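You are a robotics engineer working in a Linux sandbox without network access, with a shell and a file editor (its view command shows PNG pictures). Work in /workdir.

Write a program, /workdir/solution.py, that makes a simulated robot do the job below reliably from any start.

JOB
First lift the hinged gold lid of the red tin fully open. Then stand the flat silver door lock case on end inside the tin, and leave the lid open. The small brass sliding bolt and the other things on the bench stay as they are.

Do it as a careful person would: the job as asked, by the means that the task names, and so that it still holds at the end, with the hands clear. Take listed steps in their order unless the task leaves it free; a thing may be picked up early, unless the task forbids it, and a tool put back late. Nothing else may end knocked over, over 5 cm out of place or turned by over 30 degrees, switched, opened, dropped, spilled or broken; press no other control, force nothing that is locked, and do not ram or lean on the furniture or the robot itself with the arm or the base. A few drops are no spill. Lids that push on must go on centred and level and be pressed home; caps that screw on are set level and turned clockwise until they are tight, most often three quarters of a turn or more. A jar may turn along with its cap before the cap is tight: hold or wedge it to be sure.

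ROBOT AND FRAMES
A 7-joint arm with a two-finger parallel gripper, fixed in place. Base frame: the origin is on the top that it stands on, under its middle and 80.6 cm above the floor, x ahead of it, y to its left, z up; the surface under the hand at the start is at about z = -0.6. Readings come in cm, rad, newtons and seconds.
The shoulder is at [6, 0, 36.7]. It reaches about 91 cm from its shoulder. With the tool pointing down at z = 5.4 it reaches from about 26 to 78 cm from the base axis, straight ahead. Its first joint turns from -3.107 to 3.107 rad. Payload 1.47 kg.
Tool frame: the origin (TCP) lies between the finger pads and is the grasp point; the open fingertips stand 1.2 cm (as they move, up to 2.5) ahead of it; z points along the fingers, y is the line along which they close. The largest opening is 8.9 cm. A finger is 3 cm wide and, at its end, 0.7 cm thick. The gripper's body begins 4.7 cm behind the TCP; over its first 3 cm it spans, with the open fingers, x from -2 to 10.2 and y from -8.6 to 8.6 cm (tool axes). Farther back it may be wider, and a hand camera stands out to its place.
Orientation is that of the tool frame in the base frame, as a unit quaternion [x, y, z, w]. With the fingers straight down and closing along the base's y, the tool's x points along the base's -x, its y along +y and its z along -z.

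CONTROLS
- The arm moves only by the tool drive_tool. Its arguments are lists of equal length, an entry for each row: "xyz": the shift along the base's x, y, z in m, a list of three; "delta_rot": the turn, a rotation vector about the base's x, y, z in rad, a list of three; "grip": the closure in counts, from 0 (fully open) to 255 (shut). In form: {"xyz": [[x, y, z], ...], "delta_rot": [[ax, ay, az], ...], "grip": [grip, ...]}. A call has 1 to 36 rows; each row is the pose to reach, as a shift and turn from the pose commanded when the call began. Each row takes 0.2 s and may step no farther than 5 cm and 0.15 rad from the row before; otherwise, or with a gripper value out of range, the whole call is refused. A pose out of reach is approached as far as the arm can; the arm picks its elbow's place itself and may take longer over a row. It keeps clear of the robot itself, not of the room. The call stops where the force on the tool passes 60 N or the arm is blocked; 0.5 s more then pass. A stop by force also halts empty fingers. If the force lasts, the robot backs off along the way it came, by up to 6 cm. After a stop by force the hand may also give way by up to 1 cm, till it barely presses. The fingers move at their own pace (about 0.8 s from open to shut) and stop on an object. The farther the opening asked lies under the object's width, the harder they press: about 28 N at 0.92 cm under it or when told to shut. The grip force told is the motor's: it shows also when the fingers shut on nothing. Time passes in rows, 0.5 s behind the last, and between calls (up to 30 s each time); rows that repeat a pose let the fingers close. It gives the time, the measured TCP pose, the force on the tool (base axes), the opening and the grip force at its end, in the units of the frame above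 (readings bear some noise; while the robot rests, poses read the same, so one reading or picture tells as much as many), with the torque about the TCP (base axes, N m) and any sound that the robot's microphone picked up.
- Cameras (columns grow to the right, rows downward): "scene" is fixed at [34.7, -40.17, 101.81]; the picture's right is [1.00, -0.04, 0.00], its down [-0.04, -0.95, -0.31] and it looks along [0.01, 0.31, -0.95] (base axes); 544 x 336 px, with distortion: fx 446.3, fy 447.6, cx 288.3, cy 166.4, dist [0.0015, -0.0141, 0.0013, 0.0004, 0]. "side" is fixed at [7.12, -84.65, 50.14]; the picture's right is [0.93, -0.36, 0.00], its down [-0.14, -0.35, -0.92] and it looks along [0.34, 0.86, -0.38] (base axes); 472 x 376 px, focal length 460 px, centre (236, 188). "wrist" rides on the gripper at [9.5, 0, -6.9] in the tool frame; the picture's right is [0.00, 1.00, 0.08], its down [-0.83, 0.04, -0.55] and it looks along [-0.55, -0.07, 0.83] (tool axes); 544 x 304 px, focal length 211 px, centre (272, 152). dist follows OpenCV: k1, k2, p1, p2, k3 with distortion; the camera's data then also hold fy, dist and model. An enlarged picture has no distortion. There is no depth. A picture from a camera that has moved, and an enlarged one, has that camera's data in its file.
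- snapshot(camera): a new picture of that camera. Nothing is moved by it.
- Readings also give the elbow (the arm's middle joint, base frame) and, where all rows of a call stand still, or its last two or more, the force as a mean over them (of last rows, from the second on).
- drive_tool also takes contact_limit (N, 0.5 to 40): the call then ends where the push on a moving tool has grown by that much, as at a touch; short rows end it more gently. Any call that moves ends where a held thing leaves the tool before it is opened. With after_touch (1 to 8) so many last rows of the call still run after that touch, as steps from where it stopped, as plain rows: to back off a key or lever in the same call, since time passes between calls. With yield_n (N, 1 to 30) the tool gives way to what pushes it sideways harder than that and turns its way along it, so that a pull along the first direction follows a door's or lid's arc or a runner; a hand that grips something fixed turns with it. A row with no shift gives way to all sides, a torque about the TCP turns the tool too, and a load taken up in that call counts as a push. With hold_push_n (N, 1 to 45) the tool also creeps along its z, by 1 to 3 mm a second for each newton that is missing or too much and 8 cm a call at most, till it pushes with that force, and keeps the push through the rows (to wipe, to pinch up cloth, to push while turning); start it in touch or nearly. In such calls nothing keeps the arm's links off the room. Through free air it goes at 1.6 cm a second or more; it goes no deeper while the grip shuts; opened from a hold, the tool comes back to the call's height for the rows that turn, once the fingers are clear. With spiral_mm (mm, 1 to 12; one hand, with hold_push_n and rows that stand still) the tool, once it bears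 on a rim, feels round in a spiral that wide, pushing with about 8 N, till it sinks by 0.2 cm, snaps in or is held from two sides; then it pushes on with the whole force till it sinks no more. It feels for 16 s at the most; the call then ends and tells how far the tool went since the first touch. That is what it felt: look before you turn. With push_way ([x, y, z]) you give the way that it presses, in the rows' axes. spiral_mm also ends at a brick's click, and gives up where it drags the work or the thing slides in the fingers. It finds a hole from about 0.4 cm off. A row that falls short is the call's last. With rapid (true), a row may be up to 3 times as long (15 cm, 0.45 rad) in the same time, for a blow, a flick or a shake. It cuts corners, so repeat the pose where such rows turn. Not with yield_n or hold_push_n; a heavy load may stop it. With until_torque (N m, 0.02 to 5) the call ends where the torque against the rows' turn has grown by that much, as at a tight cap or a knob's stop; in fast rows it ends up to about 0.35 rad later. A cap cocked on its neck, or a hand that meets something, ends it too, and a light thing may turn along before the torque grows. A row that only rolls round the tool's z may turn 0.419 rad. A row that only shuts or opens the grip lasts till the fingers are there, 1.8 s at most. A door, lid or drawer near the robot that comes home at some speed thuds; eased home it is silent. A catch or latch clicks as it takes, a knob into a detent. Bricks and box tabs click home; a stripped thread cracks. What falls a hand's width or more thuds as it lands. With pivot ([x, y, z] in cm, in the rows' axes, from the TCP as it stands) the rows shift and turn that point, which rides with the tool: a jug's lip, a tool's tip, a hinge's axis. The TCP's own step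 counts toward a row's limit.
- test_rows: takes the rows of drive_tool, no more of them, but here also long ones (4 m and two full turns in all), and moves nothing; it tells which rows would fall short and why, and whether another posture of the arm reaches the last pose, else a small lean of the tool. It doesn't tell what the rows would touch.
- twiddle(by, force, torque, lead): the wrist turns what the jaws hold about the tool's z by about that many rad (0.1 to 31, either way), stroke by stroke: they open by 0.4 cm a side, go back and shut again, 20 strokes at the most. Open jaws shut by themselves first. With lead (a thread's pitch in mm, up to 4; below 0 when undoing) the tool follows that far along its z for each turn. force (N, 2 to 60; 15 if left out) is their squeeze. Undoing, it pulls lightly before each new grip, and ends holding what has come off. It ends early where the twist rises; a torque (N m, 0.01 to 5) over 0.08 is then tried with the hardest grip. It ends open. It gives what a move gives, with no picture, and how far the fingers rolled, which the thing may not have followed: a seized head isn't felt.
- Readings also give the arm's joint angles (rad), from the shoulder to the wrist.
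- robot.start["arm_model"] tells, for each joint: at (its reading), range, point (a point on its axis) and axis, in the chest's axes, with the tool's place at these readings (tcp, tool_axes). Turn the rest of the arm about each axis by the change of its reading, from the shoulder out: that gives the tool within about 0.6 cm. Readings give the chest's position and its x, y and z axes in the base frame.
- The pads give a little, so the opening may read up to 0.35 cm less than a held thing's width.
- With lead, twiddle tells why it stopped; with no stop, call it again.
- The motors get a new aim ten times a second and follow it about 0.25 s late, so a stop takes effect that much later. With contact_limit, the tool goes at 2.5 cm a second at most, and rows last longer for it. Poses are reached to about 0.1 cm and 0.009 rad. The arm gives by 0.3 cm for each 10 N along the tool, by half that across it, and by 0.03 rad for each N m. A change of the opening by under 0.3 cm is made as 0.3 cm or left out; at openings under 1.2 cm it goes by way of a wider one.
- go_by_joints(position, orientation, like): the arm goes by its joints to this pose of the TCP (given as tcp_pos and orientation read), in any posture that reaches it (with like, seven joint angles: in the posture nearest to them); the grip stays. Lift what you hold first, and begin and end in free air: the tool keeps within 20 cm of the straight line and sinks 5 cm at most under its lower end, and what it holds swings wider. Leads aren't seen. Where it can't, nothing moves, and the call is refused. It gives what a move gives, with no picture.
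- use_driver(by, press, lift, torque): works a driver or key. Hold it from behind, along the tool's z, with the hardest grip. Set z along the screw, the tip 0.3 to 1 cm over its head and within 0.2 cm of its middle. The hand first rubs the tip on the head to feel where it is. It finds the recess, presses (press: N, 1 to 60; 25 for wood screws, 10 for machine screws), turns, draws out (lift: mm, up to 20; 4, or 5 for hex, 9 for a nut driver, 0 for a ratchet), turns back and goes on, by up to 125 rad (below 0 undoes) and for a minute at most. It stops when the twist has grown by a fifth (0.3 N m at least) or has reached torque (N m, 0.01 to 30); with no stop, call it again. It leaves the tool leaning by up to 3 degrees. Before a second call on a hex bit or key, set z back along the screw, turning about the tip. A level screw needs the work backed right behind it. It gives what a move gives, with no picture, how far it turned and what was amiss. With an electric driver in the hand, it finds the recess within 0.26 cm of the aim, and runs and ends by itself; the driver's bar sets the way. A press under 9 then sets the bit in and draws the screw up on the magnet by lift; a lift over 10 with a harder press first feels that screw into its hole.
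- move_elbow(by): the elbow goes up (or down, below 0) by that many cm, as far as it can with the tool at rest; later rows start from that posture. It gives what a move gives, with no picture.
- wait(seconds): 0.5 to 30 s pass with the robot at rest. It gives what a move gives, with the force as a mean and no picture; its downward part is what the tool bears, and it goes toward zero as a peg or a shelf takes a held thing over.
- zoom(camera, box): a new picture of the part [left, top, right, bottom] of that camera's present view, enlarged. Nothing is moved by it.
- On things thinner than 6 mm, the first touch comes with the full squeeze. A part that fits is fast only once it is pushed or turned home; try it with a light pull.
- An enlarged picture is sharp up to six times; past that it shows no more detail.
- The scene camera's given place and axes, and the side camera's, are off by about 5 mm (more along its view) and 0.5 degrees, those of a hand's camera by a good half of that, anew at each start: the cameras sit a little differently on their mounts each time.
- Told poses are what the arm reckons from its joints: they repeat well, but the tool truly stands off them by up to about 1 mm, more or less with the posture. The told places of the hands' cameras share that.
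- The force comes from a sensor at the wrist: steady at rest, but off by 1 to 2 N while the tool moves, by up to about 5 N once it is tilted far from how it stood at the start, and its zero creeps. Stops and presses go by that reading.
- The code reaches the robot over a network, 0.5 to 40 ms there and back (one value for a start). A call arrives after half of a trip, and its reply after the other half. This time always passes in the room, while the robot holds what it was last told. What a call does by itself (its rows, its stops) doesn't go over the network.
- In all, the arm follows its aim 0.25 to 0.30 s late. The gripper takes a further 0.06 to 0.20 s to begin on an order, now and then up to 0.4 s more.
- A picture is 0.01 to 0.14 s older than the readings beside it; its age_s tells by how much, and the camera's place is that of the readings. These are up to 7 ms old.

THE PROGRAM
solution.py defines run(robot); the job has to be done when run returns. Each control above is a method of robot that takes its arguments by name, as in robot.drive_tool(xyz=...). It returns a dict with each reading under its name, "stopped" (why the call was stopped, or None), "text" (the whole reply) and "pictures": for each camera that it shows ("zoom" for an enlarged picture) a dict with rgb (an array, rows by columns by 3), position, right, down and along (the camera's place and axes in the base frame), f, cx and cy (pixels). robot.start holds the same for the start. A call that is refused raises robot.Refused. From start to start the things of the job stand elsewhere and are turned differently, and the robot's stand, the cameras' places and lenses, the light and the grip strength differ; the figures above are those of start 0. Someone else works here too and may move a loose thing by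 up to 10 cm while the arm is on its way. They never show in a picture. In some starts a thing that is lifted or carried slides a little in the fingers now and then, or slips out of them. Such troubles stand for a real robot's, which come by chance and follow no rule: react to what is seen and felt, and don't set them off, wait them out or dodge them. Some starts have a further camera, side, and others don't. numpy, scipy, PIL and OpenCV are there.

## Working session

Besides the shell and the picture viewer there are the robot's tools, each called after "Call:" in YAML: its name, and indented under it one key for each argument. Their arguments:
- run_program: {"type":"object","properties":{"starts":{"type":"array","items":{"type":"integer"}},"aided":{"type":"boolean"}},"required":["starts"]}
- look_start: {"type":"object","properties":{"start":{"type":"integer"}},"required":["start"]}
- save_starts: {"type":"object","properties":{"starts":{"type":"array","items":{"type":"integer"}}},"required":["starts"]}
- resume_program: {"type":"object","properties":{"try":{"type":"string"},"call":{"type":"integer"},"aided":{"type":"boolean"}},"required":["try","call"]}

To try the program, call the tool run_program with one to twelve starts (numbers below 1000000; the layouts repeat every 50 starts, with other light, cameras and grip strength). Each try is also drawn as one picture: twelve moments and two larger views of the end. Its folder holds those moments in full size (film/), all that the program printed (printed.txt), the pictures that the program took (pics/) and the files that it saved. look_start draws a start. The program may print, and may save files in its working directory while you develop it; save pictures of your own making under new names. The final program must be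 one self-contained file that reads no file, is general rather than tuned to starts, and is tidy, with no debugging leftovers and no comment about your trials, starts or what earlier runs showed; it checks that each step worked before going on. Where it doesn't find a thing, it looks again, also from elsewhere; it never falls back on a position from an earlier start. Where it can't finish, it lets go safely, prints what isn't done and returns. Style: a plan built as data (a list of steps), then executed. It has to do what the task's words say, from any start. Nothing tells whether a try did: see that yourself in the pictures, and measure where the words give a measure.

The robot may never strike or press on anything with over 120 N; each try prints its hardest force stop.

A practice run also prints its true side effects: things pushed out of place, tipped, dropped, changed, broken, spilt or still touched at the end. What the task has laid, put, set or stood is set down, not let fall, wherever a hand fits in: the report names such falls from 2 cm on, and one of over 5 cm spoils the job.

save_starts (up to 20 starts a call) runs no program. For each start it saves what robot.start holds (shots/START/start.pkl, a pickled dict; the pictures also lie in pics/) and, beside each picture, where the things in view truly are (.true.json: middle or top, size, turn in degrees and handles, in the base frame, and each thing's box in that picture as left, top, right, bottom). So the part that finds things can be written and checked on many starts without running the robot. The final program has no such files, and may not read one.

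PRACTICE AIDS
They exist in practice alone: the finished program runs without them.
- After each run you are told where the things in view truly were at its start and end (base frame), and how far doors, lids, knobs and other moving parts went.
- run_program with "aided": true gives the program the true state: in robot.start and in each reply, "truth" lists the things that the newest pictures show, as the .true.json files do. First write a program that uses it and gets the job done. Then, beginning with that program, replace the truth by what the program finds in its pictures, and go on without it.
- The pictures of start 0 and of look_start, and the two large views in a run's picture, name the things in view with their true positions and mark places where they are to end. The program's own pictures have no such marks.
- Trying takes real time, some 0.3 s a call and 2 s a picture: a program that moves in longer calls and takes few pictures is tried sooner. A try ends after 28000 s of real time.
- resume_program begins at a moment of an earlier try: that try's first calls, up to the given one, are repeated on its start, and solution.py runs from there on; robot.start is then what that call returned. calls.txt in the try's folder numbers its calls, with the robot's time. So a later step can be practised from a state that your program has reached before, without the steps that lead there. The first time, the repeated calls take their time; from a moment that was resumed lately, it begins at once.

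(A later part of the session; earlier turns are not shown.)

```bash
cd /workdir && cat src/g_job.py
```

```text
# ---------------------------------------------------------------- looking

class Eyes:
    """Takes the pictures."""

    def __init__(self, arm):
        self.arm, self.robot = arm, arm.robot
        self.first = self.robot.start["pictures"]
        self.correction, self.is_checked = np.eye(4), False

    @staticmethod
    def view(picture, pose, screens=()):
        return View(picture["rgb"], pose, picture["f"], (picture["cx"], picture["cy"]), screens)

    def correct(self, motion):
        """The wrist camera truly sits where this motion in the tool frame takes it."""
        self.correction, self.arm.camera = motion @ self.correction, motion @ self.arm.camera

    def correct_by_fingers(self):
        pictures = [self.robot.snapshot(camera="wrist")["pictures"]["wrist"]]
        if abs(self.robot.start["finger_gap"] - self.arm.gap) < 0.1:
            pictures.append(self.first["wrist"])
        fit = fit_fingers([self.view(picture, self.arm.camera) for picture in pictures], self.arm.gap)
        if fit.share() < 0.25:
            raise Trouble("the fingers do not show clearly")
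        self.correct(shift(*-fit.state))

    def fixed(self):
        """Views of the fixed cameras, taken as enlargements because those have no distortion."""
        for name, first in self.first.items():
            if name != "wrist":
                picture = self.robot.zoom(camera=name, box=[0, 0, *first["rgb"].shape[1::-1]])["pictures"]["zoom"]
                yield self.view(picture, camera_pose(picture))

    def framing(self, points):
        """The box of the wrist picture that shows the points with a margin."""
        first = self.first["wrist"]
        local = apply(inverse(self.arm.pose @ self.arm.camera), points)
        pixels = (first["cx"], first["cy"]) + first["f"] * local[:, :2] / np.maximum(local[:, 2:], 1)
        whole = np.array(first["rgb"].shape[1::-1])
        size = whole * np.clip(((np.ptp(pixels, axis=0) + 50) / whole).max(), 0.55, 1)
        corner = np.clip((pixels.min(0) + pixels.max(0) - size) / 2, 0, whole - size)
        return [int(round(value)) for value in (*corner, *corner + size)]

    def wrist(self, around=None, screens=(), load_hides=True):
        """A view of the wrist camera, enlarged around some points if they are given."""
        arm = self.arm
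        arm.wait()
        if around is None:
            picture = self.robot.snapshot(camera="wrist")["pictures"]["wrist"]
        else:
            picture = self.robot.zoom(camera="wrist", box=self.framing(around))["pictures"]["zoom"]
        screens = [*screens, *Fingers(arm.pose, arm.gap).blocks()]
        if arm.load and load_hides:
            screens += Lock(arm.pose @ arm.load.pose, arm.load.scale).screens()
        return self.view(picture, arm.pose @ self.correction @ inverse(arm.pose) @ camera_pose(picture), screens)


# ---------------------------------------------------------------- the job

# Places on the bench to look at in a search: bearing from the shoulder in degrees, and distance.
LOOKOUTS = [(-30, 58), (15, 62), (-75, 52), (-30, 38), (-15, 78), (60, 55), (-55, 75), (-115, 50)]


class Job:
    """What is known of the bench, and the actions of the plan."""

    def __init__(self, robot):
        self.arm = Arm(robot)
        self.eyes = Eyes(self.arm)
        self.bench = 0.0
        self.tin, self.tin_is_seen = None, False
        self.full_swings = 0
        self.lock, self.lock_is_seen = None, False
        self.first_place = None
        self.way_out = None
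        self.neighbours = []
        self.pick = None
        self.setbacks = 0

    def obstacles(self, tin=None):
        tin = tin or self.tin
        if tin is None:
            return [level(self.bench + 2.2 * Tin.HEIGHT)]
        blocks = [*tin.blocks(), *self.neighbours, level(self.bench + (CLUTTER if self.arm.load else TALL))]
        return blocks if self.tin_is_seen else [*blocks, tin.sweep()]

    def begin(self, options):
        """Travel to the start of the best option that the arm can follow. After setbacks others come first."""
        options = deque(islice(options, 12))
        options.rotate(-3 * max(self.setbacks - 1, 0))
        for option in options:
            if self.arm.travel(option.joints, self.obstacles()) and self.arm.can_glide(option.path):
                return option
        raise Trouble("the hand finds no clear way there")

    def look_at(self, target, sights, tin=None):
        """Sights are (azimuth from the target's bearing, dip) in degrees, and distance."""
        bearing = self.arm.chain.bearing(target)
        sights = [(bearing + azimuth * DEG, dip * DEG, distance) for azimuth, dip, distance in sights]
        return self.arm.aim(target, sights, self.obstacles(tin))

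    def go_to_lookout(self, bearing, distance, dips=(55, 70, 85), rolls=(-20, 20, 160, 180, 200)):
        target = self.arm.chain.points[0] * (1, 1, 0) + apply(turn(Z, bearing * DEG), distance * X)
        return self.arm.aim(target, [(bearing * DEG, dip * DEG, 56) for dip in dips], self.obstacles(), rolls)

    def far_views(self):
        """Views of the bench from one place after another."""
        for lookout in LOOKOUTS:
            if self.go_to_lookout(*lookout):
                yield self.eyes.wrist()
                yield from self.eyes.fixed()

    def calibrate(self):
        """Find the wrist camera's shift from its told place by the fingers, and its tilt by turning it upside down."""
        lookout, views, tools = LOOKOUTS[self.setbacks], [], []
        self.go_to_lookout(*lookout, [65])
        self.eyes.correct_by_fingers()
        for rolls in ((140, 180, 220), (-20, 20)):
            if not self.go_to_lookout(*lookout, [65], rolls):
                raise Trouble("it cannot be turned round")
            views.append(self.eyes.wrist())
            tools.append(self.arm.pose)
        self.eyes.correct(fit_tilt(views, tools))
        self.eyes.is_checked = True

    # ---- the tin

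    def tin_guesses(self):
        if self.tin:
            yield self.tin
        for view in self.far_views():
            yield from spot_tins(view, self.bench)[:1]

    def find_tin(self):
        for guess in self.tin_guesses():
            corners = np.vstack([block.corners() for block in guess.blocks()])
            middle, distance = (corners.min(0) + corners.max(0)) / 2, 21 + 0.75 * np.ptp(corners[:, 2])
            sides = [[(side * azimuth, dip, distance) for azimuth, dip in ((60, 45), (45, 45), (25, 45), (45, 65))]
                     for side in (1, -1)]
            views = [self.eyes.wrist(corners, self.neighbours) for side in sides if self.look_at(middle, side, guess)]
            fit = fit_tin(views, guess.state, self.bench, self.tin) if len(views) >= (1 if self.tin else 2) else None
            if fit and fit.share() > 0.33:
                self.tin, self.tin_is_seen, self.bench = fit.thing, True, fit.state[2]
                return
        raise Trouble("it is nowhere to be seen")

    def tin_is_in_place(self):
        fit = Fit(Tin, self.tin.state, (0.2, 0.2, 0.1, 0.01, 0.003, 0.015), [self.eyes.wrist()]).refine(5)
        return fit.share() > 0.25 and np.linalg.norm((fit.state - self.tin.state)[:3]) < 0.6

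    def lid_is_open(self):
        """A lid that stops short time and again is at its stop. Till the hand is free again, less will do."""
        allowed = (20 if self.arm.load else 1 + 1.5 * self.full_swings) * DEG
        return self.tin is not None and self.tin.angle > Tin.FULLY_OPEN - allowed

    def swing_lid(self):
        arm, tin = self.arm, self.tin
        self.put_back()
        arm.jaws(4.5)
        stroke = self.begin(lid_strokes(arm, tin, self.neighbours))
        near, grasp, *arc = stroke.path[1:]
        self.tin_is_seen = False
        arm.jaws(stroke.opening)
        try:
            for pose in (near, grasp):
                if arm.feel(pose, step=0.5) > 0.3 or not self.tin_is_in_place():
                    raise Trouble("the lid is not where it was")
            arm.jaws(0)
            if not max(stroke.width - 0.4, 0.15) < arm.gap < stroke.width + 0.5:
                raise Trouble("the fingers missed the lid")
            stopped = arm.glide(arc, 1.5, 0.06)
            swung = np.linalg.norm(difference(grasp, arm.pose)[1])
            self.tin = Tin((*tin.state[:5], min(tin.angle + swung, Tin.FULLY_OPEN)))
            if stopped:
                raise Trouble("the swing was stopped")
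            self.full_swings += stroke.angle > Tin.FULLY_OPEN
            relaxed = tin.lid_pose(min(stroke.angle, Tin.FULLY_OPEN + OVERSWING / 2))
            arm.glide([relaxed @ inverse(tin.lid_pose(stroke.angle)) @ arc[-1]])
        finally:
            arm.jaws(stroke.opening)
            away = arm.pose @ shift(0, 0, -4)
            arm.glide([away, shift(0, 0, 6) @ away], 1.2)

    # ---- the lock on the bench

    def lock_guesses(self):
        if self.lock:
            yield np.append(self.lock.middle()[:2], self.bench)
        for view in self.far_views():
            yield from [fit.state[:3] for fit in spot_locks(view, self.bench)[:1] if fit.score() > 18]

    def lock_is_by_tin(self, distance):
        return self.lock is not None and np.linalg.norm(self.lock.middle()[:2] - self.tin.state[:2]) < distance

    def lock_stands_in_tin(self):
        return self.lock_is_seen and self.lock_is_by_tin(Tin.HALF) and abs(self.lock.pose[2, 0]) > np.cos(40 * DEG)

    def find_lock(self):
        lock = (self.pick and self.lock_is_by_tin(12) and self.seek_lock_in_tin()) or self.seek_lock_on_bench()
        if lock is None:
            raise Trouble("it is nowhere to be seen")
        if self.lock is None:
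            self.first_place = lock.near_end()
        self.lock, self.lock_is_seen = lock, True

    def seek_lock_in_tin(self):
        tin, views = self.tin, []
        mouth = apply(tin.pose, Tin.HEIGHT * tin.scale * Z)
        for side in (1, -1, 0.3):
            sights = [(tin.state[3] + np.pi + side * azimuth * DEG, dip * DEG, 26)
                      for azimuth, dip in ((35, 60), (70, 60), (50, 80), (100, 60), (130, 65), (160, 70))]
            if self.arm.aim(mouth, sights, self.obstacles()):
                views.append(self.eyes.wrist(ring(*mouth, 8, 8), tin.walls() + tin.lid()))
            if len(views) > 1:
                fit = fit_standing(views, tin, held_end(self.pick.load))
                if fit.share() > 0.33:
                    return fit.thing
        return None

    def seek_lock_on_bench(self):
        screens, bearing = self.tin.blocks(), self.arm.chain.bearing
        for guess in self.lock_guesses():
            if not self.look_at(guess, [(30, dip, 34) for dip in (80, 70, 60)] + [(0, 55, 42), (0, 80, 45)]):
                continue
            views = [self.eyes.wrist(ring(*guess, 14, 8), screens)]
            fits = spot_locks(views[0], self.bench)
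            if not fits or fits[0].share() < 0.25:
                continue
            place = fits[0].thing.middle()
            side = np.sign(wrap(bearing(place) - bearing(self.tin.state)))
            if self.look_at(place, [(side * azimuth, 50, 36) for azimuth in (10, 30, 50, -20)]):
                views.append(self.eyes.wrist(ring(*place, 16, 8), screens))
            flat = best_fit(Fit(fit.build, fit.state, (0.2, 0.2, 0.1, 0.02, 0.01), views) for fit in fits[:6])
            propped = fit_propped(views, Lock(flat.thing.pose, self.tin.scale))
            fit = propped if propped.score() > 1.15 * flat.score() else flat
            if fit.share() > 0.33:
                self.neighbours = find_carton(views, fit.thing, self.bench) or self.neighbours
                return fit.thing
        return None

    def lock_is_in_place(self):
        lock = self.lock
        build = partial(moved_lock, lock=lock, pivot=lock.pose)
        fit = Fit(build, np.zeros(6), (0.2, 0.2, 0.1, 0.003, 0.003, 0.015), [self.eyes.wrist()]).refine(5)
        return fit.share() > 0.3 and np.all(np.abs(fit.state[:3]) < np.add((0.5, 0.35, 0.7), 0.03 * self.setbacks))

    def make_room(self):
        """Draw the lock a little along: back to its first place if it was moved, else away from what hinders."""
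        arm, spot = self.arm, self.lock.near_end()
        back = (self.first_place - spot) * (1, 1, 0)
        distance = np.linalg.norm(back)
        way = back * min(1, 4 / distance) if 1.5 < distance < 12 else 1.3 * unit(self.way_out * (1, 1, 0))
        self.way_out = None
        arm.jaws(0)
        _, _, near, _, _, *away = self.begin(lock_drags(arm, spot, way, self.tin, self.neighbours)).path
        self.lock_is_seen = False
        if arm.feel(near, 0.5) < 0.3 and self.lock_is_in_place():
            arm.feel(shift(0, 0, -1.5) @ near, 0.15)
            pressed = shift(0, 0, -0.3) @ arm.pose
            arm.glide([pressed, shift(*way) @ pressed], 0.25)
        arm.glide([shift(0, 0, 2) @ arm.pose, *away], 1)

    def pick_lock(self):
        arm, lock = self.arm, self.lock
        picks = lock_picks(arm, lock, self.tin, self.neighbours)
        if not picks:
            ways = np.array(ring(0, 0, 0, 1, 12))
            spots = lock.near_end() + ways
            room = np.minimum(clearance(spots[:, None], 0, self.neighbours + self.tin.blocks()), 10)
            self.way_out = ways[np.argmax(room - 0.5 * np.linalg.norm(spots, axis=1))]
            raise Trouble("there is no room for the hand")
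        arm.jaws(lock.width + LOOSE)
        self.pick = pick = self.begin(picks)
        self.lock_is_seen = False
        try:
            self.come_down(pick)
        except Trouble:
            arm.glide([pose for pose in pick.path[::-1] if pose[2, 3] > arm.pose[2, 3]] or pick.path[:1], 1.2)
            raise
        arm.load = pick.load
        arm.glide(pick.lift[1:], 0.8)
        self.see_load()
        self.let_swing()

    def let_swing(self):
        """A lock that hangs in line with the fingers may ask too much reach. It swings on if the hand is tilted."""
        arm = self.arm
        while arm.pose[2, 2] < -0.4 and not lock_settings(arm, arm.load, self.tin, self.neighbours):
            tilted = shift(0, 0, 4) @ arm.pose @ turn(Y, 20 * DEG)
            if hand_clearance(tilted, arm.balls(), self.tin.blocks()) < 1 or arm.glide([tilted], swing=0.04):
                break
            self.see_load()

    def come_down(self, pick):
        """Go down a pick's path till the fingers touch the bench, make sure that the lock is there, and grip it."""
        arm, lock = self.arm, self.lock
        entry, seat = pick.path[-1], pick.lift[0]
        bench = shift(0, 0, -HOVER - 0.6) @ entry
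        for goal, step, allowed in ((pick.path[-3], 0.5, 0.3), (pick.path[-2], 0.3, 0.3), (bench, 0.15, 1.0)):
            blocked = arm.feel(goal, step) > allowed
            if not self.lock_is_in_place():
                raise Trouble("the lock case is not where it was")
            if blocked:
                along = lock.pose[:3, 0]
                self.way_out = np.cross(along, Z) * (arm.probe() @ along)
                raise Trouble("the hand came down on something")
        correction = shift(0, 0, arm.pose[2, 3] + HOVER - entry[2, 3])
        arm.glide([correction @ entry])
        if np.linalg.norm(difference(entry, seat)[1]) > DEG:
            arm.jaws(lock.width + SNUG)
            arm.feel(correction @ seat, limit=8)
        arm.jaws(0)
        if abs(arm.gap - lock.width) > 0.5:
            arm.jaws(lock.width + LOOSE)
            raise Trouble("the fingers missed the lock case")

    # ---- the lock in the hand

    def see_load(self):
        """Measure how the lock sits in the fingers. Tells by how much it has slipped since the last time."""
        arm = self.arm
        fit = fit_held(self.eyes.wrist(load_hides=False), arm.pose, self.pick.load)
        if self.load_is_lost() or fit.share() < 0.3:
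            raise Trouble("the lock case does not sit in the fingers as it should")
        before, arm.load = arm.load, Lock(inverse(arm.pose) @ fit.thing.pose, arm.load.scale)
        return np.linalg.norm(apply(arm.load.pose - before.pose, before.outline()), axis=1).max()

    def load_is_lost(self):
        return self.arm.load is not None and self.arm.gap < self.arm.load.width - 1

    def carry_lock(self):
        """Bring the lock over the tin, anew if it has slipped on the way. Gives the way to go on."""
        for _ in range(5):
            setting = self.begin(lock_settings(self.arm, self.arm.load, self.tin, self.neighbours))
            if self.see_load() < 0.5:
                return setting
        raise Trouble("the lock case keeps slipping")

    def stand_lock(self):
        arm = self.arm
        if self.setbacks % 4 == 3:
            self.put_back()
            raise Trouble("the lock case needs a new grip")
        setting = self.carry_lock()
        top, above, near, seat = setting.path[[0, 2, -2, -1]]
        self.tin_is_seen = False
        try:
            if arm.feel(above, 0.5, limit=3) > 0.3 or not (self.setbacks or self.tin_is_in_place()):
                raise Trouble("the tin is not where it was")
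            if arm.feel(near, limit=3) > 0.3 + self.setbacks / 2 or not self.tin_is_in_place():
                raise Trouble("the lock case did not go into the tin")
            arm.feel(shift(0, 0, 0 if setting.short else -0.6) @ seat, 0.08, limit=3)
            if self.load_is_lost():
                raise Trouble("the lock case slipped out")
        except Trouble:
            arm.glide([top], 0.8)
            raise
        self.let_go()
        over_rim, eased, *away = shift(0, 0, max(arm.pose[2, 3] - setting.retreat[0, 2, 3], 0)) @ setting.retreat
        arm.glide([over_rim], 0.2)
        arm.jaws(arm.asked_gap + LOOSE - SNUG)
        arm.glide([eased], 0.08)
        arm.glide(away, 1)

    def let_go(self):
        arm = self.arm
        arm.jaws(arm.gap + SNUG)
        self.lock, arm.load = Lock(arm.pose @ arm.load.pose, arm.load.scale), None

    def put_back(self):
        """Lay a held lock down where it was picked up. If it droops and touches early, lay it over about its foot."""
        arm, pick = self.arm, self.pick
        if arm.load is None:
            return
        seat, length = pick.lift[0], 11.5 * arm.load.scale
        if not arm.travel(arm.chain.solve(pick.lift[-1:], pick.joints[None], 10)[0][0], self.obstacles()):
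            raise Trouble("there is no way to put the lock case back")
        for pose in pick.lift[-2::-1]:
            if arm.feel(pose) > 0.3:
                break
        height = arm.pose[2, 3] - seat[2, 3]
        if height > 1.5:
            ahead, droops = unit(seat[:3, 2] * (1, 1, 0)), np.linspace(np.arcsin(min(height / length, 1)), 0, 6)
            arc = [shift(*length * ((1 - np.cos(droop)) * ahead + np.sin(droop) * Z)) @ seat for droop in droops]
            arm.glide(shift(0, 0, 2) @ [arm.pose, arc[0]], 0.5, contact_limit=10)
            arm.glide(arc, 0.4, contact_limit=25)
        self.let_go()
        arm.glide(shift(*difference(seat, arm.pose)[0]) @ pick.lift, 0.5, contact_limit=10)

    def take_stock(self):
        """After a setback: is the lock still in the hand?"""
        self.arm.wait()
        if self.load_is_lost():
            self.lock = Lock(shift(*self.arm.pose[:2, 3], self.bench), self.lock.scale)
            self.arm.load, self.tin_is_seen = None, False


# ---------------------------------------------------------------- the plan

# A step is given up after so many tries, or so many setbacks.
Step = namedtuple("Step", "name act is_done tries setbacks")

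PLAN = [
    Step("check the wrist camera", Job.calibrate, lambda job: job.eyes.is_checked, 4, 4),
    Step("find the red tin", Job.find_tin, lambda job: job.tin_is_seen, 24, 3),
    Step("find the lock case", Job.find_lock, lambda job: job.lock_is_seen or job.arm.load, 24, 3),
    Step("open the lid fully", Job.swing_lid, Job.lid_is_open, 12, 8),
    Step("make room beside the lock case", Job.make_room, lambda job: job.way_out is None, 8, 8),
    Step("pick up the lock case", Job.pick_lock, lambda job: job.arm.load or job.lock_stands_in_tin(), 14, 12),
    Step("stand the lock case in the tin", Job.stand_lock, Job.lock_stands_in_tin, 10, 8),
]


def run(robot):
    """Always works at the first step whose result does not hold, so what comes undone is done again."""
    job = Job(robot)
    tries, setbacks = Counter(), Counter()
    while step := next((step for step in PLAN if not step.is_done(job)), None):
        if tries[step] == step.tries or setbacks[step] == step.setbacks:
            with suppress(Trouble, robot.Refused):
                job.put_back()
            print("Not done:", "; ".join(left.name for left in PLAN[PLAN.index(step):] if not left.is_done(job)))
            return
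        tries[step] += 1
        job.setbacks = setbacks[step]
        try:
            step.act(job)
        except (Trouble, robot.Refused) as trouble:
            print(f"Could not {step.name}: {trouble}")
            setbacks[step] += 1
            job.take_stock()
    print("Done: the lid is open and the lock case stands in the tin.")
```

```bash
cd /workdir && ls runs/033_start124 runs/033_start124/pics | head -150; sed -n 1,400p runs/033_start124/dev.txt | cut -c1-230 | sed -n 60,170p
```

```text
runs/033_start124:
calls.txt
dev.txt
film
film.png
log.pkl
pics
printed.txt
solution.py

runs/033_start124/pics:
000_scene.json
000_scene.png
000_side.json
000_side.png
000_wrist.json
000_wrist.png
005_wrist.json
005_wrist.png
013_wrist.json
013_wrist.png
020_wrist.json
020_wrist.png
027_wrist.json
027_wrist.png
034_zoom.json
034_zoom.png
041_zoom.json
041_zoom.png
049_wrist.json
049_wrist.png
050_zoom.json
050_zoom.png
058_zoom.json
058_zoom.png
065_zoom.json
065_zoom.png
078_wrist.json
078_wrist.png
081_wrist.json
081_wrist.png
096_zoom.json
096_zoom.png
103_zoom.json
103_zoom.png
114_wrist.json
114_wrist.png
117_wrist.json
117_wrist.png
122_wrist.json
122_wrist.png
127_wrist.json
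127_wrist.png
137_zoom.json
137_zoom.png
143_zoom.json
143_zoom.png
150_zoom.json
150_zoom.png
157_zoom.json
157_zoom.png
168_wrist.json
168_wrist.png
177_zoom.json
177_zoom.png
184_zoom.json
184_zoom.png
194_wrist.json
194_wrist.png
198_wrist.json
198_wrist.png
202_wrist.json
202_wrist.png
213_zoom.json
213_zoom.png
219_zoom.json
219_zoom.png
229_wrist.json
229_wrist.png
241_zoom.json
241_zoom.png
248_zoom.json
248_zoom.png
258_wrist.json
258_wrist.png
261_wrist.json
261_wrist.png
266_wrist.json
266_wrist.png
276_zoom.json
276_zoom.png
283_zoom.json
283_zoom.png
292_wrist.json
292_wrist.png
304_zoom.json
304_zoom.png
310_zoom.json
310_zoom.png
320_wrist.json
320_wrist.png
323_wrist.json
323_wrist.png
327_wrist.json
327_wrist.png
338_zoom.json
338_zoom.png
344_zoom.json
344_zoom.png
354_wrist.json
354_wrist.png
365_zoom.json
365_zoom.png
372_zoom.json
372_zoom.png
382_wrist.json
382_wrist.png
385_wrist.json
385_wrist.png
389_wrist.json
389_wrist.png
399_zoom.json
399_zoom.png
406_zoom.json
406_zoom.png
415_wrist.json
415_wrist.png
427_zoom.json
427_zoom.png
433_zoom.json
433_zoom.png
443_wrist.json
443_wrist.png
446_wrist.json
446_wrist.png
450_wrist.json
450_wrist.png
460_zoom.json
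460_zoom.png
466_zoom.json
466_zoom.png
476_wrist.json
476_wrist.png
487_zoom.json
487_zoom.png
494_zoom.json
494_zoom.png
503_wrist.json
503_wrist.png
506_wrist.json
  stop#198 drive_tool in row 10: TOUCH [75.53, 35.88, 3.58] [-0.1, -0.3, 0.3] [0.03, -0.01, 0.01]
  stop#199 drive_tool in row 3: TOUCH [75.53, 35.92, 3.58] [0.3, 0.0, 0.7] [0.06, -0.04, 0.01]
  left 0.40
find_lock #201 431s
  [34] Lock 0.54/78 [78.5  39.37 -0.92  0.68  1.06] err [-0.1  -0.03  0.05] s0.000
  [35] Lock 0.47/148 [78.47 39.37 -0.78  0.68  1.06] err [-0.13 -0.03  0.19] s-0.002
  [35] Carton 0.52/138 [66.15 50.67 -0.96 -0.15 16.96 12.31  8.48] 
pick_lock #214 451s
  end -1 dip 45 lean 0 swing 0 c7.6
  [36] Lock 0.53/81 [ 0.03  0.03 -0.22  0.    0.   -0.  ] err [-0.12  0.02 -0.03] s-0.002
  [37] Lock 0.54/81 [ 0.05  0.01 -0.27  0.   -0.    0.  ] err [-0.1   0.01 -0.09] s-0.002
  stop#227 drive_tool in row 14: TOUCH [74.9, 36.36, 2.33] [0.6, -0.8, 0.6] [0.06, -0.09, 0.06]
  stop#228 drive_tool in row 5: TOUCH [74.89, 36.39, 2.32] [-0.4, -0.5, 0.8] [0.02, -0.05, 0.01]
  left 1.25
  [38] Lock 0.52/81 [ 0.05  0.01 -0.27  0.   -0.    0.  ] err [-0.1   0.01 -0.08] s-0.002
  probe [-0.06 -0.01 -0.03]
>> Could not pick up the lock case: the hand came down on something
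find_lock #233 503s
  [39] Lock 0.54/79 [78.47 39.38 -0.97  0.68  1.06] err [-0.13 -0.02 -0.  ] s0.002
  [40] Lock 0.47/148 [78.48 39.37 -0.81  0.68  1.06] err [-0.12 -0.03  0.16] s-0.001
  [40] Carton 0.52/138 [66.15 50.7  -1.   -0.15 16.91 12.34  8.5 ] 
make_room #246 522s
  gap 0.0
  drag c1.3 [ 0.44  0.37 -0.82] [-2.95 -0.08  0.  ]
  [41] Lock 0.46/63 [ 0.02 -0.02 -0.17  0.    0.   -0.  ] err [-0.09 -0.03 -0.01] s-0.001
  stop#256 drive_tool in row 9: TOUCH [75.55, 35.91, 3.58] [0.0, -0.5, 0.0] [0.07, -0.02, 0.03]
  stop#257 drive_tool in row 3: TOUCH [75.65, 35.94, 3.57] [0.0, -0.4, 0.7] [0.07, -0.02, 0.03]
  left 0.50
find_lock #259 555s
  [42] Lock 0.52/79 [78.48 39.38 -0.92  0.69  1.06] err [-0.12 -0.12  0.05] s0.001
  [43] Lock 0.46/148 [78.47 39.37 -0.81  0.69  1.06] err [-0.13 -0.13  0.15] s-0.003
  [43] Carton 0.53/137 [66.17 50.68 -1.   -0.15 16.95 12.32  8.52] 
pick_lock #272 575s
  end -1 dip 45 lean 0 swing 0 c7.7
  [44] Lock 0.54/81 [ 0.06  0.04 -0.23  0.   -0.   -0.  ] err [-0.11 -0.07 -0.08] s-0.003
  [45] Lock 0.50/81 [ 0.07  0.04 -0.18  0.    0.   -0.01] err [-0.1  -0.06 -0.03] s-0.003
  stop#285 drive_tool in row 15: TOUCH [74.88, 36.38, 2.3] [0.0, -0.4, 0.3] [0.1, -0.07, 0.06]
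  stop#286 drive_tool in row 5: TOUCH [74.87, 36.36, 2.28] [0.5, -0.9, 0.8] [0.04, -0.07, 0.05]
  left 1.24
  [46] Lock 0.51/81 [ 0.06  0.01 -0.24  0.    0.   -0.  ] err [-0.09 -0.09 -0.09] s-0.003
  probe [ 0.   -0.07  0.02]
>> Could not pick up the lock case: the hand came down on something
find_lock #291 625s
  [47] Lock 0.54/79 [78.48 39.38 -0.92  0.68  1.06] err [-0.12 -0.12  0.05] s0.001
  [48] Lock 0.47/148 [78.47 39.36 -0.73  0.68  1.06] err [-0.13 -0.14  0.23] s-0.004
  [48] Carton 0.52/137 [66.18 50.66 -0.95 -0.15 16.97 12.3   8.5 ] 
make_room #304 644s
  gap 0.0
  drag c1.3 [ 0.44  0.37 -0.82] [-2.95 -0.09  0.  ]
  [49] Lock 0.52/63 [ 0.07  0.01 -0.27  0.    0.    0.  ] err [-0.09 -0.09 -0.03] s-0.004
  stop#314 drive_tool in row 10: TOUCH [75.64, 35.98, 3.57] [-0.2, -0.6, 0.5] [0.09, -0.04, 0.02]
  stop#315 drive_tool in row 3: TOUCH [75.6, 35.96, 3.57] [0.3, -0.5, 0.7] [0.09, -0.03, 0.03]
  left 0.42
find_lock #317 679s
  [50] Lock 0.54/79 [78.48 39.39 -0.95  0.68  1.07] err [-0.12 -0.11  0.02] s0.005
  [51] Lock 0.47/149 [78.47 39.37 -0.83  0.68  1.06] err [-0.13 -0.13  0.14] s0.001
  [51] Carton 0.52/138 [66.17 50.67 -0.95 -0.15 16.95 12.35  8.49] 
pick_lock #330 699s
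  end -1 dip 50 lean 0 swing 0 c7.3
  [52] Lock 0.54/82 [ 0.04 -0.01 -0.23  0.   -0.    0.  ] err [-0.09 -0.11 -0.09] s0.001
  [53] Lock 0.52/82 [ 0.05 -0.01 -0.25  0.   -0.   -0.  ] err [-0.08 -0.1  -0.11] s0.001
  stop#343 drive_tool in row 15: TOUCH [74.88, 36.45, 2.32] [0.4, -0.7, 0.5] [0.06, -0.07, 0.05]
  stop#344 drive_tool in row 5: TOUCH [74.82, 36.43, 2.31] [0.5, -0.3, 0.6] [0.06, -0.06, 0.07]
  left 1.27
  [54] Lock 0.50/81 [ 0.06  0.01 -0.25  0.   -0.   -0.  ] err [-0.09 -0.08 -0.11] s0.001
  probe [-0.05 -0.02 -0.05]
>> Could not pick up the lock case: the hand came down on something
find_lock #349 750s
  [55] Lock 0.53/78 [78.5  39.4  -0.95  0.68  1.06] err [-0.1  -0.1   0.01] s0.002
  [56] Lock 0.48/148 [78.49 39.38 -0.76  0.68  1.05] err [-0.11 -0.12  0.21] s-0.005
  [56] Carton 0.54/138 [66.24 50.69 -0.71 -0.15 16.89 12.75  8.  ] 
make_room #362 769s
  gap 0.0
  drag c1.3 [ 0.44  0.37 -0.82] [-2.97 -0.11  0.  ]
  [57] Lock 0.52/62 [-0.02  0.03 -0.19  0.   -0.   -0.  ] err [-0.15 -0.12  0.02] s-0.005
  stop#372 drive_tool in row 11: TOUCH [75.69, 36.0, 3.58] [-0.1, -0.1, 0.7] [0.03, -0.03, 0.0]
  stop#373 drive_tool in row 4: TOUCH [75.64, 35.97, 3.57] [0.3, -0.5, 1.0] [0.05, -0.04, 0.02]
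  left 0.45
find_lock #375 805s
  [58] Lock 0.56/79 [78.45 39.4  -0.93  0.68  1.06] err [-0.15 -0.1   0.04] s0.002
  [59] Lock 0.49/149 [78.45 39.38 -0.81  0.68  1.06] err [-0.15 -0.12  0.16] s0.004
  [59] Carton 0.54/137 [66.16 50.71 -1.01 -0.15 16.95 12.37  8.49] 
pick_lock #388 825s
  end -1 dip 45 lean 0 swing 0 c7.3
  [60] Lock 0.51/82 [ 0.08 -0.02 -0.24  0.    0.   -0.  ] err [-0.07 -0.08 -0.08] s0.004
  [61] Lock 0.51/82 [ 0.08 -0.02 -0.28 -0.   -0.    0.  ] err [-0.07 -0.08 -0.12] s0.004
  stop#401 drive_tool in row 15: TOUCH [74.83, 36.47, 2.29] [-0.3, -0.3, 0.9] [0.01, -0.04, 0.02]
  stop#402 drive_tool in row 4: TOUCH [74.86, 36.43, 2.31] [0.1, 0.0, 0.6] [0.04, -0.08, 0.03]
  left 1.28
  [62] Lock 0.52/81 [ 0.1  -0.01 -0.27  0.    0.   -0.  ] err [-0.07 -0.06 -0.11] s0.004
  probe [-0.04 -0.06  0.03]
>> Could not pick up the lock case: the hand came down on something
find_lock #407 875s
  [63] Lock 0.53/78 [78.5  39.42 -0.95  0.68  1.06] err [-0.1  -0.08  0.02] s0.001
  [64] Lock 0.47/148 [78.49 39.42 -0.85  0.68  1.06] err [-0.11 -0.08  0.11] s0.000
  [64] Carton 0.53/138 [66.18 50.8  -1.12 -0.15 17.03 12.41  8.52] 
make_room #420 893s
  gap 0.0
  drag c1.3 [ 0.44  0.37 -0.82] [-2.95 -0.14  0.  ]
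  [65] Lock 0.52/63 [-0.03 -0.03 -0.19 -0.    0.   -0.  ] err [-0.11 -0.12 -0.07] s0.000
  stop#430 drive_tool in row 10: TOUCH [75.61, 35.98, 3.54] [-0.1, -0.5, 0.6] [0.06, -0.05, 0.01]
  stop#431 drive_tool in row 4: TOUCH [75.59, 35.95, 3.54] [0.2, 0.0, 1.0] [0.04, -0.04, -0.01]
  left 0.51
find_lock #433 927s
  [66] Lock 0.56/79 [78.46 39.39 -0.94  0.68  1.06] err [-0.14 -0.11  0.03] s0.002
  [67] Lock 0.47/148 [78.49 39.42 -0.82  0.68  1.06] err [-0.11 -0.08  0.15] s-0.001
  [67] Carton 0.52/136 [66.15 50.71 -1.   -0.15 16.92 12.34  8.51] 
pick_lock #446 947s
  end -1 dip 55 lean 0 swing 0 c7.6
  [68] Lock 0.55/82 [ 0.   -0.01 -0.17  0.   -0.    0.  ] err [-0.1  -0.09 -0.02] s-0.001
  [69] Lock 0.54/80 [-0.01 -0.03 -0.25  0.   -0.    0.  ] err [-0.1  -0.11 -0.1 ] s-0.001
```

```bash
cd /workdir && cat src/f_plans.py
```

```text
# ---------------------------------------------------------------- choosing grasps

CLUTTER = 5.0           # how high small things on the bench may reach
TALL = 16.0             # how high things may reach that were not looked at
OVERSWING = 3 * DEG     # the lid is swung this far past its stop
CANTS = np.array([4, 6, 7.5, 9]) * DEG
PAD_HALF = 1.5
HOVER = 0.2             # how high over the bench the fingers shut
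LOOSE, SNUG = 1.0, 0.5  # how much wider than the lock the jaws stand on their way, and just before they shut

# Each of these begins in a posture, from which the tool follows a path of poses.
Stroke = namedtuple("Stroke", "cost joints path width opening angle")
Pick = namedtuple("Pick", "cost joints path lift load")
Drag = namedtuple("Drag", "cost joints path")
Setting = namedtuple("Setting", "cost joints path short retreat")


def with_postures(arm, drafts, paths, blocks, balls):
    """Each draft with each posture from which the arm can follow its path clear of the blocks, the best first."""
    if not drafts:
        return []
    paths = np.array(paths)
    index, joints = arm.chain.postures(paths[:, 0])
    if not len(index):
        return []
    postures, strain = arm.chain.follow(joints, paths[index])
    room = arm.room(postures, blocks, balls).min(1)
    costs = np.array([draft.cost for draft in drafts])[index] + strain[:, -1] + 0.7 * np.abs(joints[:, 2])
    costs += np.where(room > 0.4, 1.5 / np.maximum(room, 0.4), np.inf)
    order = np.argsort(costs + 0.2 * np.linalg.norm(joints - arm.joints, axis=1))
    return [drafts[index[best]]._replace(cost=costs[best], joints=joints[best])
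            for best in order if np.isfinite(costs[best])]


def pad_grip(facing, slant, point, gap):
    """The tool's pose with the pads' foremost corner at the point.

    The fingers point along the z of `facing`, turned by the slant about its y.
    Where an edge of the pads lies nearly square to that z, they slide along it, to cover the point well.
    """
    side, lean = (1 if slant >= 0 else -1), abs(slant)
    if lean < np.pi / 4:
        slide = -min(PAD_HALF, 0.12 / max(np.tan(lean), 1e-6))
    else:
        slide = min(1.2, 0.12 * abs(np.tan(lean)))
    return (shift(*point) @ facing @ shift(side * slide, 0, 0) @ turn(Y, slant)
            @ shift(side * PAD_HALF, 0, -fingertip(gap)))


def lid_grips(tin):
    """Ways to hold the lid, in its own frame: (tool pose, width held, opening, cost)."""
    (_, _, under), (edge, side, top) = Tin.LID * tin.scale
    tab_low, tab_high = Tin.TAB * tin.scale
    tab_width, tab_thickness = (tab_high - tab_low)[1:]
    by_sides = turn(Y, -np.pi / 2)
    by_faces = by_sides @ turn(Z, np.pi / 2)
    grips = []
    for slant in np.arange(-90, 91, 15) * DEG:
        tab_root = (edge + 0.22 + 0.16 * abs(np.sin(slant)), 0, (tab_low[2] + tab_high[2]) / 2)
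        cost = 0.5 + 0.5 * abs(np.sin(2 * slant))
        grips.append((pad_grip(by_sides, slant, tab_root, tab_width), tab_width, tab_width + 1.6, cost + 0.5))
        grips.append((pad_grip(by_faces, slant, tab_root, tab_thickness), tab_thickness, 1.9, cost + slant ** 4))
    for slant in np.arange(-120, 121, 30) * DEG:
        spot = (edge - 1.6, -np.sign(slant) * (side - 1.6), (under + top) / 2)
        pose = shift(*spot) @ turn(Z, -slant) @ by_faces @ shift(0, 0, -fingertip(top - under))
        grips.append((pose, top - under, 2.0, 0.0))
    return [(pose @ turn(Z, flip), *rest) for pose, *rest in grips for flip in (0, np.pi)]


def lid_strokes(arm, tin, others):
    """Strokes that swing the lid farther open, the best first. A path has two poses of approach, then the arc."""
    grips = lid_grips(tin)
    last = Tin.FULLY_OPEN + OVERSWING
    angles = np.linspace(tin.angle, last, max(int((last - tin.angle) / (6 * DEG)), 0) + 2)
    lid_poses = np.array([tin.lid_pose(angle) for angle in angles])
    back = shift(0, 0, -4)
    paths, tight = [], []
    for pose, width, opening, _ in grips:
        arc = lid_poses @ pose
        paths.append([shift(0, 0, 7) @ arc[0] @ back, arc[0] @ back, *arc])
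        swept = np.concatenate([between(paths[-1][:3], 1, 1), arc])
        room = np.min([hand_clearance(swept, arm.balls(gap), [tin.body()]) for gap in (width, opening)], axis=0)
        tight.append(np.minimum.accumulate(room)[-len(arc):])
    paths, tight = np.array(paths), np.array(tight)
    usable = np.flatnonzero(tight[:, 1] > 0.05)
    index, joints = arm.chain.postures(paths[usable, 0])
    index = usable[index]
    if not len(index):
        return
    postures, strain = arm.chain.follow(joints, paths[index])
    balls = arm.balls(4.5)
    room = np.minimum(arm.room(postures, others + [level(tin.state[2] + CLUTTER)], balls),
                      arm.room(postures, [tin.body()], balls[balls[:, 3] > 1]) + 1)
    room = np.minimum.accumulate(room, 1)
    cost = (strain + np.where(room > 1, 3 / np.maximum(room, 1), np.inf))[:, 2:]
    can_leave = arm.chain.solve((paths[index, 2:] @ back).reshape(-1, 4, 4), postures[:, 2:].reshape(-1, 7), 6)[1]
    cost[~can_leave.reshape(cost.shape) | (tight[index] < 0.05)] = np.inf
    cost += (np.array([grip[3] for grip in grips])[index] + 0.7 * np.abs(joints[:, 2]))[:, None]
    cost += np.where(angles < last, 3 + 2.5 * np.abs(last - 35 * DEG - angles), 0)
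    cost[:, (angles < tin.angle + 20 * DEG) & (angles < last)] = np.inf
    for best in np.argsort(cost.min(1)):
        end = np.argmin(cost[best])
        if np.isinf(cost[best, end]):
            return
        path, (_, width, opening, _) = paths[index[best]], grips[index[best]]
        yield Stroke(cost[best, end], joints[best], path[:end + 3], width, opening, angles[end])


def dipping(dip, gap):
    """The tool's pose that points along x and downwards, with the pads' lowest corners at the origin."""
    return turn(Y, np.pi / 2 + dip) @ turn(Z, np.pi) @ shift(PAD_HALF, 0, -fingertip(gap))


def lock_grip(lock, end, dip):
    """The tool's pose, in the frame of the lock's underside, that holds it across its width near one end.

    The fingers dip towards its middle. They sit so near the end that only their thin tips enter the tin.
    """
    corner = min(3.3 + 2.3 * np.sin(dip) - 0.8 * np.cos(dip), Lock.BODY[1, 0] * lock.scale - 0.4)
    return turn(Z, np.pi if end > 0 else 0) @ shift(-corner, 0, HOVER) @ dipping(dip, lock.width)


def best_rise(options, balls, tin, neighbours):
    """Of some (cost, pose), the one that can best be left upwards, straight or slanting: (cost, path)."""
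    heights = np.array([0, 2, 4, 7, 10, 13])
    slants = [(0, 0, 0), *ring(0, 0, 0, 0.4, 6)[1:]]
    rises = np.array([[shift(*np.multiply(slant, max(height - 2, 0)) + height * Z) for height in heights]
                      for slant in slants])
    paths = rises @ np.array([pose for _, pose in options])[:, None, None]
    costs = np.array([cost for cost, _ in options])[:, None] + np.linalg.norm(slants, axis=1)
    for blocks, wanted, least in ((tin.blocks(), 1.2, 0.2), (neighbours, 0.45, -0.3)):
        room = hand_clearance(paths, balls, blocks + STAND)
        costs += 4 * np.maximum(wanted + 0.08 * heights - room, 0).max(-1)
        costs[room.min(-1) < least] = np.inf
    return costs.min(), paths.reshape(-1, len(heights), 4, 4)[np.argmin(costs)]


def lock_picks(arm, lock, tin, neighbours):
    """Ways to pick up the lying lock from which it can be stood in the tin, the best first.

    Where a neighbour leaves no room for the knuckles, the hand comes down leaning away from it,
    and then swings the lock's end aside on the bench while it straightens up.
    """
    opening, frame = lock.width + LOOSE, lock.underside()
    open_hand, shut_hand = (balls[balls[:, 3] > 0.45] for balls in (arm.balls(opening), arm.balls(lock.width + SNUG)))
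    drafts = []
    for end, dip in product((-1, 1), np.array([45, 40, 50, 55, 60, 68]) * DEG):
        grip = lock_grip(lock, end, dip)
        if not len(arm.chain.postures([frame @ grip])[0]):
            continue
        spot = apply(grip, (-PAD_HALF, 0, fingertip(lock.width)))
        pivot, deeper = shift(-end * 2.8, 0, 0), shift(0, 0, fingertip(lock.width) - fingertip(opening))
        entries, seats = [], []
        for lean in np.arange(-14, 15, 2) * DEG:
            foot = shift(*spot) @ shift(0, np.sign(lean) * (opening / 2 + 0.5), 0)
            leaning = shift(0, -lean, 0) @ foot @ turn(X, -lean) @ inverse(foot)
            entries.append((8 * abs(lean), frame @ leaning @ grip @ deeper))
            seats.append((8 * abs(lean), frame @ pivot @ turn(Z, lean) @ inverse(pivot) @ grip))
        held = Lock(inverse(frame @ grip) @ lock.pose, lock.scale)
        corners = np.vstack([block.corners() for block in held.screens()])
        laden = np.vstack([shut_hand, np.insert(corners, 3, -0.8, axis=1)])
        down_cost, down = best_rise(entries, open_hand, tin, neighbours)
        up_cost, up = best_rise(seats, laden, tin, neighbours)
        if np.isfinite(down_cost + up_cost) and (settings := lock_settings(arm, held, tin, neighbours)):
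            cost = 2 * abs(dip - 45 * DEG) + down_cost + up_cost + settings[0].cost
            drafts.append(Pick(cost, None, down[::-1], up, held))
    blocks = [*neighbours, *tin.blocks(), level(tin.state[2] + CLUTTER)]
    paths = [[*draft.path, *draft.lift] for draft in drafts]
    return with_postures(arm, drafts, paths, blocks, open_hand[open_hand[:, 3] > 3.9])


def lock_drags(arm, spot, way, tin, neighbours):
    """Ways to press the shut fingers on a spot of the lock and draw it along, the best first."""
    balls, drafts = arm.balls(0), []
    moves = np.array([shift(*move) for move in (10 * Z, 5 * Z, Z, 0 * Z, way, way + 5 * Z, way + 10 * Z)])
    for heading, dip in product(np.arange(0, 360, 20) * DEG, np.array([40, 55, 70]) * DEG):
        path = moves @ shift(*spot) @ turn(Z, heading) @ dipping(dip, 0)
        room = hand_clearance(path, balls, neighbours + tin.blocks()).min()
        if room > 0.3:
            drafts.append(Drag(3 / room, None, path))
    blocks = [*neighbours, *tin.blocks(), level(tin.state[2] + CLUTTER)]
    return with_postures(arm, drafts, [draft.path for draft in drafts], blocks, balls[balls[:, 3] > 3.9])


def held_end(held):
    """Which end of a lock, posed in the tool frame, is in the fingers."""
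    return -np.sign(held.pose[:3, 3] @ held.pose[:3, 0])


def hanging_tool(held, cant):
    """The tool's pose that holds the lock on end over the origin, its faceplate facing y and canted that way."""
    hanging = turn(X, -cant) @ turn(Y, -held_end(held) * np.pi / 2)
    tool = hanging @ inverse(held.pose)
    pads = apply(tool, (PAD_HALF, 0, fingertip(held.width)))
    return shift(-apply(hanging, Z)[0], -pads[1], -apply(hanging, held.outline())[:, 2].min()) @ tool


def way_to_wall(locks, tin):
    """For poses of the lock in the tin's frame: the way from its back edge to the wall behind it, at the rim."""
    back = unit(-locks[:, :3, 1] * (1, 1, 0))
    edge = apply(locks, np.array([(0, Lock.BODY[0, 1], z) for z in Lock.BODY[:, 2]]) * tin.scale)
    edge += locks[:, None, :3, 0] * (Tin.HEIGHT * tin.scale - edge[..., 2:]) / locks[:, None, 2:3, 0]
    heading = back[:, None, :2] + 1e-9
    distances = (np.sign(heading) * (Tin.HALF - Tin.WALL) * tin.scale - edge[..., :2]) / heading
    return back * distances.min((1, 2))[:, None]


def lock_settings(arm, held, tin, others):
    """Ways to stand the held lock in the tin, the best first.

    The lock stands on the tip of its faceplate and needs a wall behind its back. So it goes in canted, its heel
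    ending at that wall, and on their retreat the opened fingers rise over the rim and ease it upright against the wall.
    Square to the walls, its latch keeps it from sliding far over.
    Where the fingers would jam in the tin's mouth, the path ends a little short of the floor.
    """
    nudges = np.array(list(product(np.linspace(-2, 2, 9), (-0.45, -0.3, -0.15, 0, 0.15), (0, 0.35, 0.7, 1.3))))
    floor, rim = shift(0, 0, Tin.WALL * tin.scale), Tin.HEIGHT * tin.scale
    tools = np.concatenate([np.array([floor @ shift(*nudge) for nudge in nudges]) @ hanging_tool(held, cant)
                            for cant in CANTS])
    cants, nudges = np.repeat(CANTS, len(nudges)), np.tile(nudges, (len(CANTS), 1))
    hand, opened, outline = arm.balls(held.width + SNUG), arm.balls(held.width + LOOSE), held.outline()
    balls = np.vstack([hand, np.column_stack([apply(held.pose, outline), 0.45 * np.sign(outline[:, 1])])])
    walls, lid = tin.walls(), tin.lid()
    heights = (22.5 * tin.scale, 18 * tin.scale, 14 * tin.scale, 10, 7, 4, 1, 0)
    drafts = []
    for side, skew in product(range(0, 360, 90), (0, -8, 8, -16, 16, -32, 32)):
        facing = turn(Z, (side + skew) * DEG)
        ways = way_to_wall(facing @ tools @ held.pose, tin)
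        leans = np.linalg.norm(ways, axis=1) / rim - cants
        poses = tin.pose @ facing @ tools
        room = np.minimum(hand_clearance(poses, balls, walls), hand_clearance(poses, balls, lid[:1]) - 0.2)
        cost = np.where(room > 0.1, 6 * np.maximum(0.5 - room, 0), np.inf)
        cost += np.abs(nudges) @ (0.3, 0, 5) + 25 * np.abs(leans)
        best = np.argmin(cost)
        seat, front = poses[best], (tin.pose @ facing)[:3, 1]
        path = np.array([shift(*0.07 * min(height, heights[2]) * front + height * Z) for height in heights]) @ seat
        if np.isinf(cost[best]) or hand_clearance(path, balls, lid).min() < 0.25:
            continue
        rise = max(-hand_clearance(facing @ tools[best], hand[hand[:, 3] < 0.45], [level(rim)]), 0)
        over_rim = shift(*rise * (Z + 0.5 * seat[:3, 2] * (1, 1, 0))) @ seat
        way = tin.pose[:3, :3] @ ways[best]
        retreats = np.array([[np.eye(4), *(shift(*part * way + height * Z) for height in heights[:1:-1])]
                             for part in (1, 0.7, 0.4, 0)]) @ over_rim
        shortened = np.argmax(np.append(hand_clearance(retreats[:-1], opened, lid).min(1) > 0.25, True))
        total = cost[best] + shortened + (skew / 13) ** 2
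        drafts.append(Setting(total, None, path, nudges[best, 2], retreats[shortened]))
    blocks = [*others, *tin.blocks(), level(tin.state[2] + CLUTTER - 1)]
    paths = [[*draft.path, *draft.retreat[:4]] for draft in drafts]
    return with_postures(arm, drafts, paths, blocks, balls[balls[:, 3] > 1])
```

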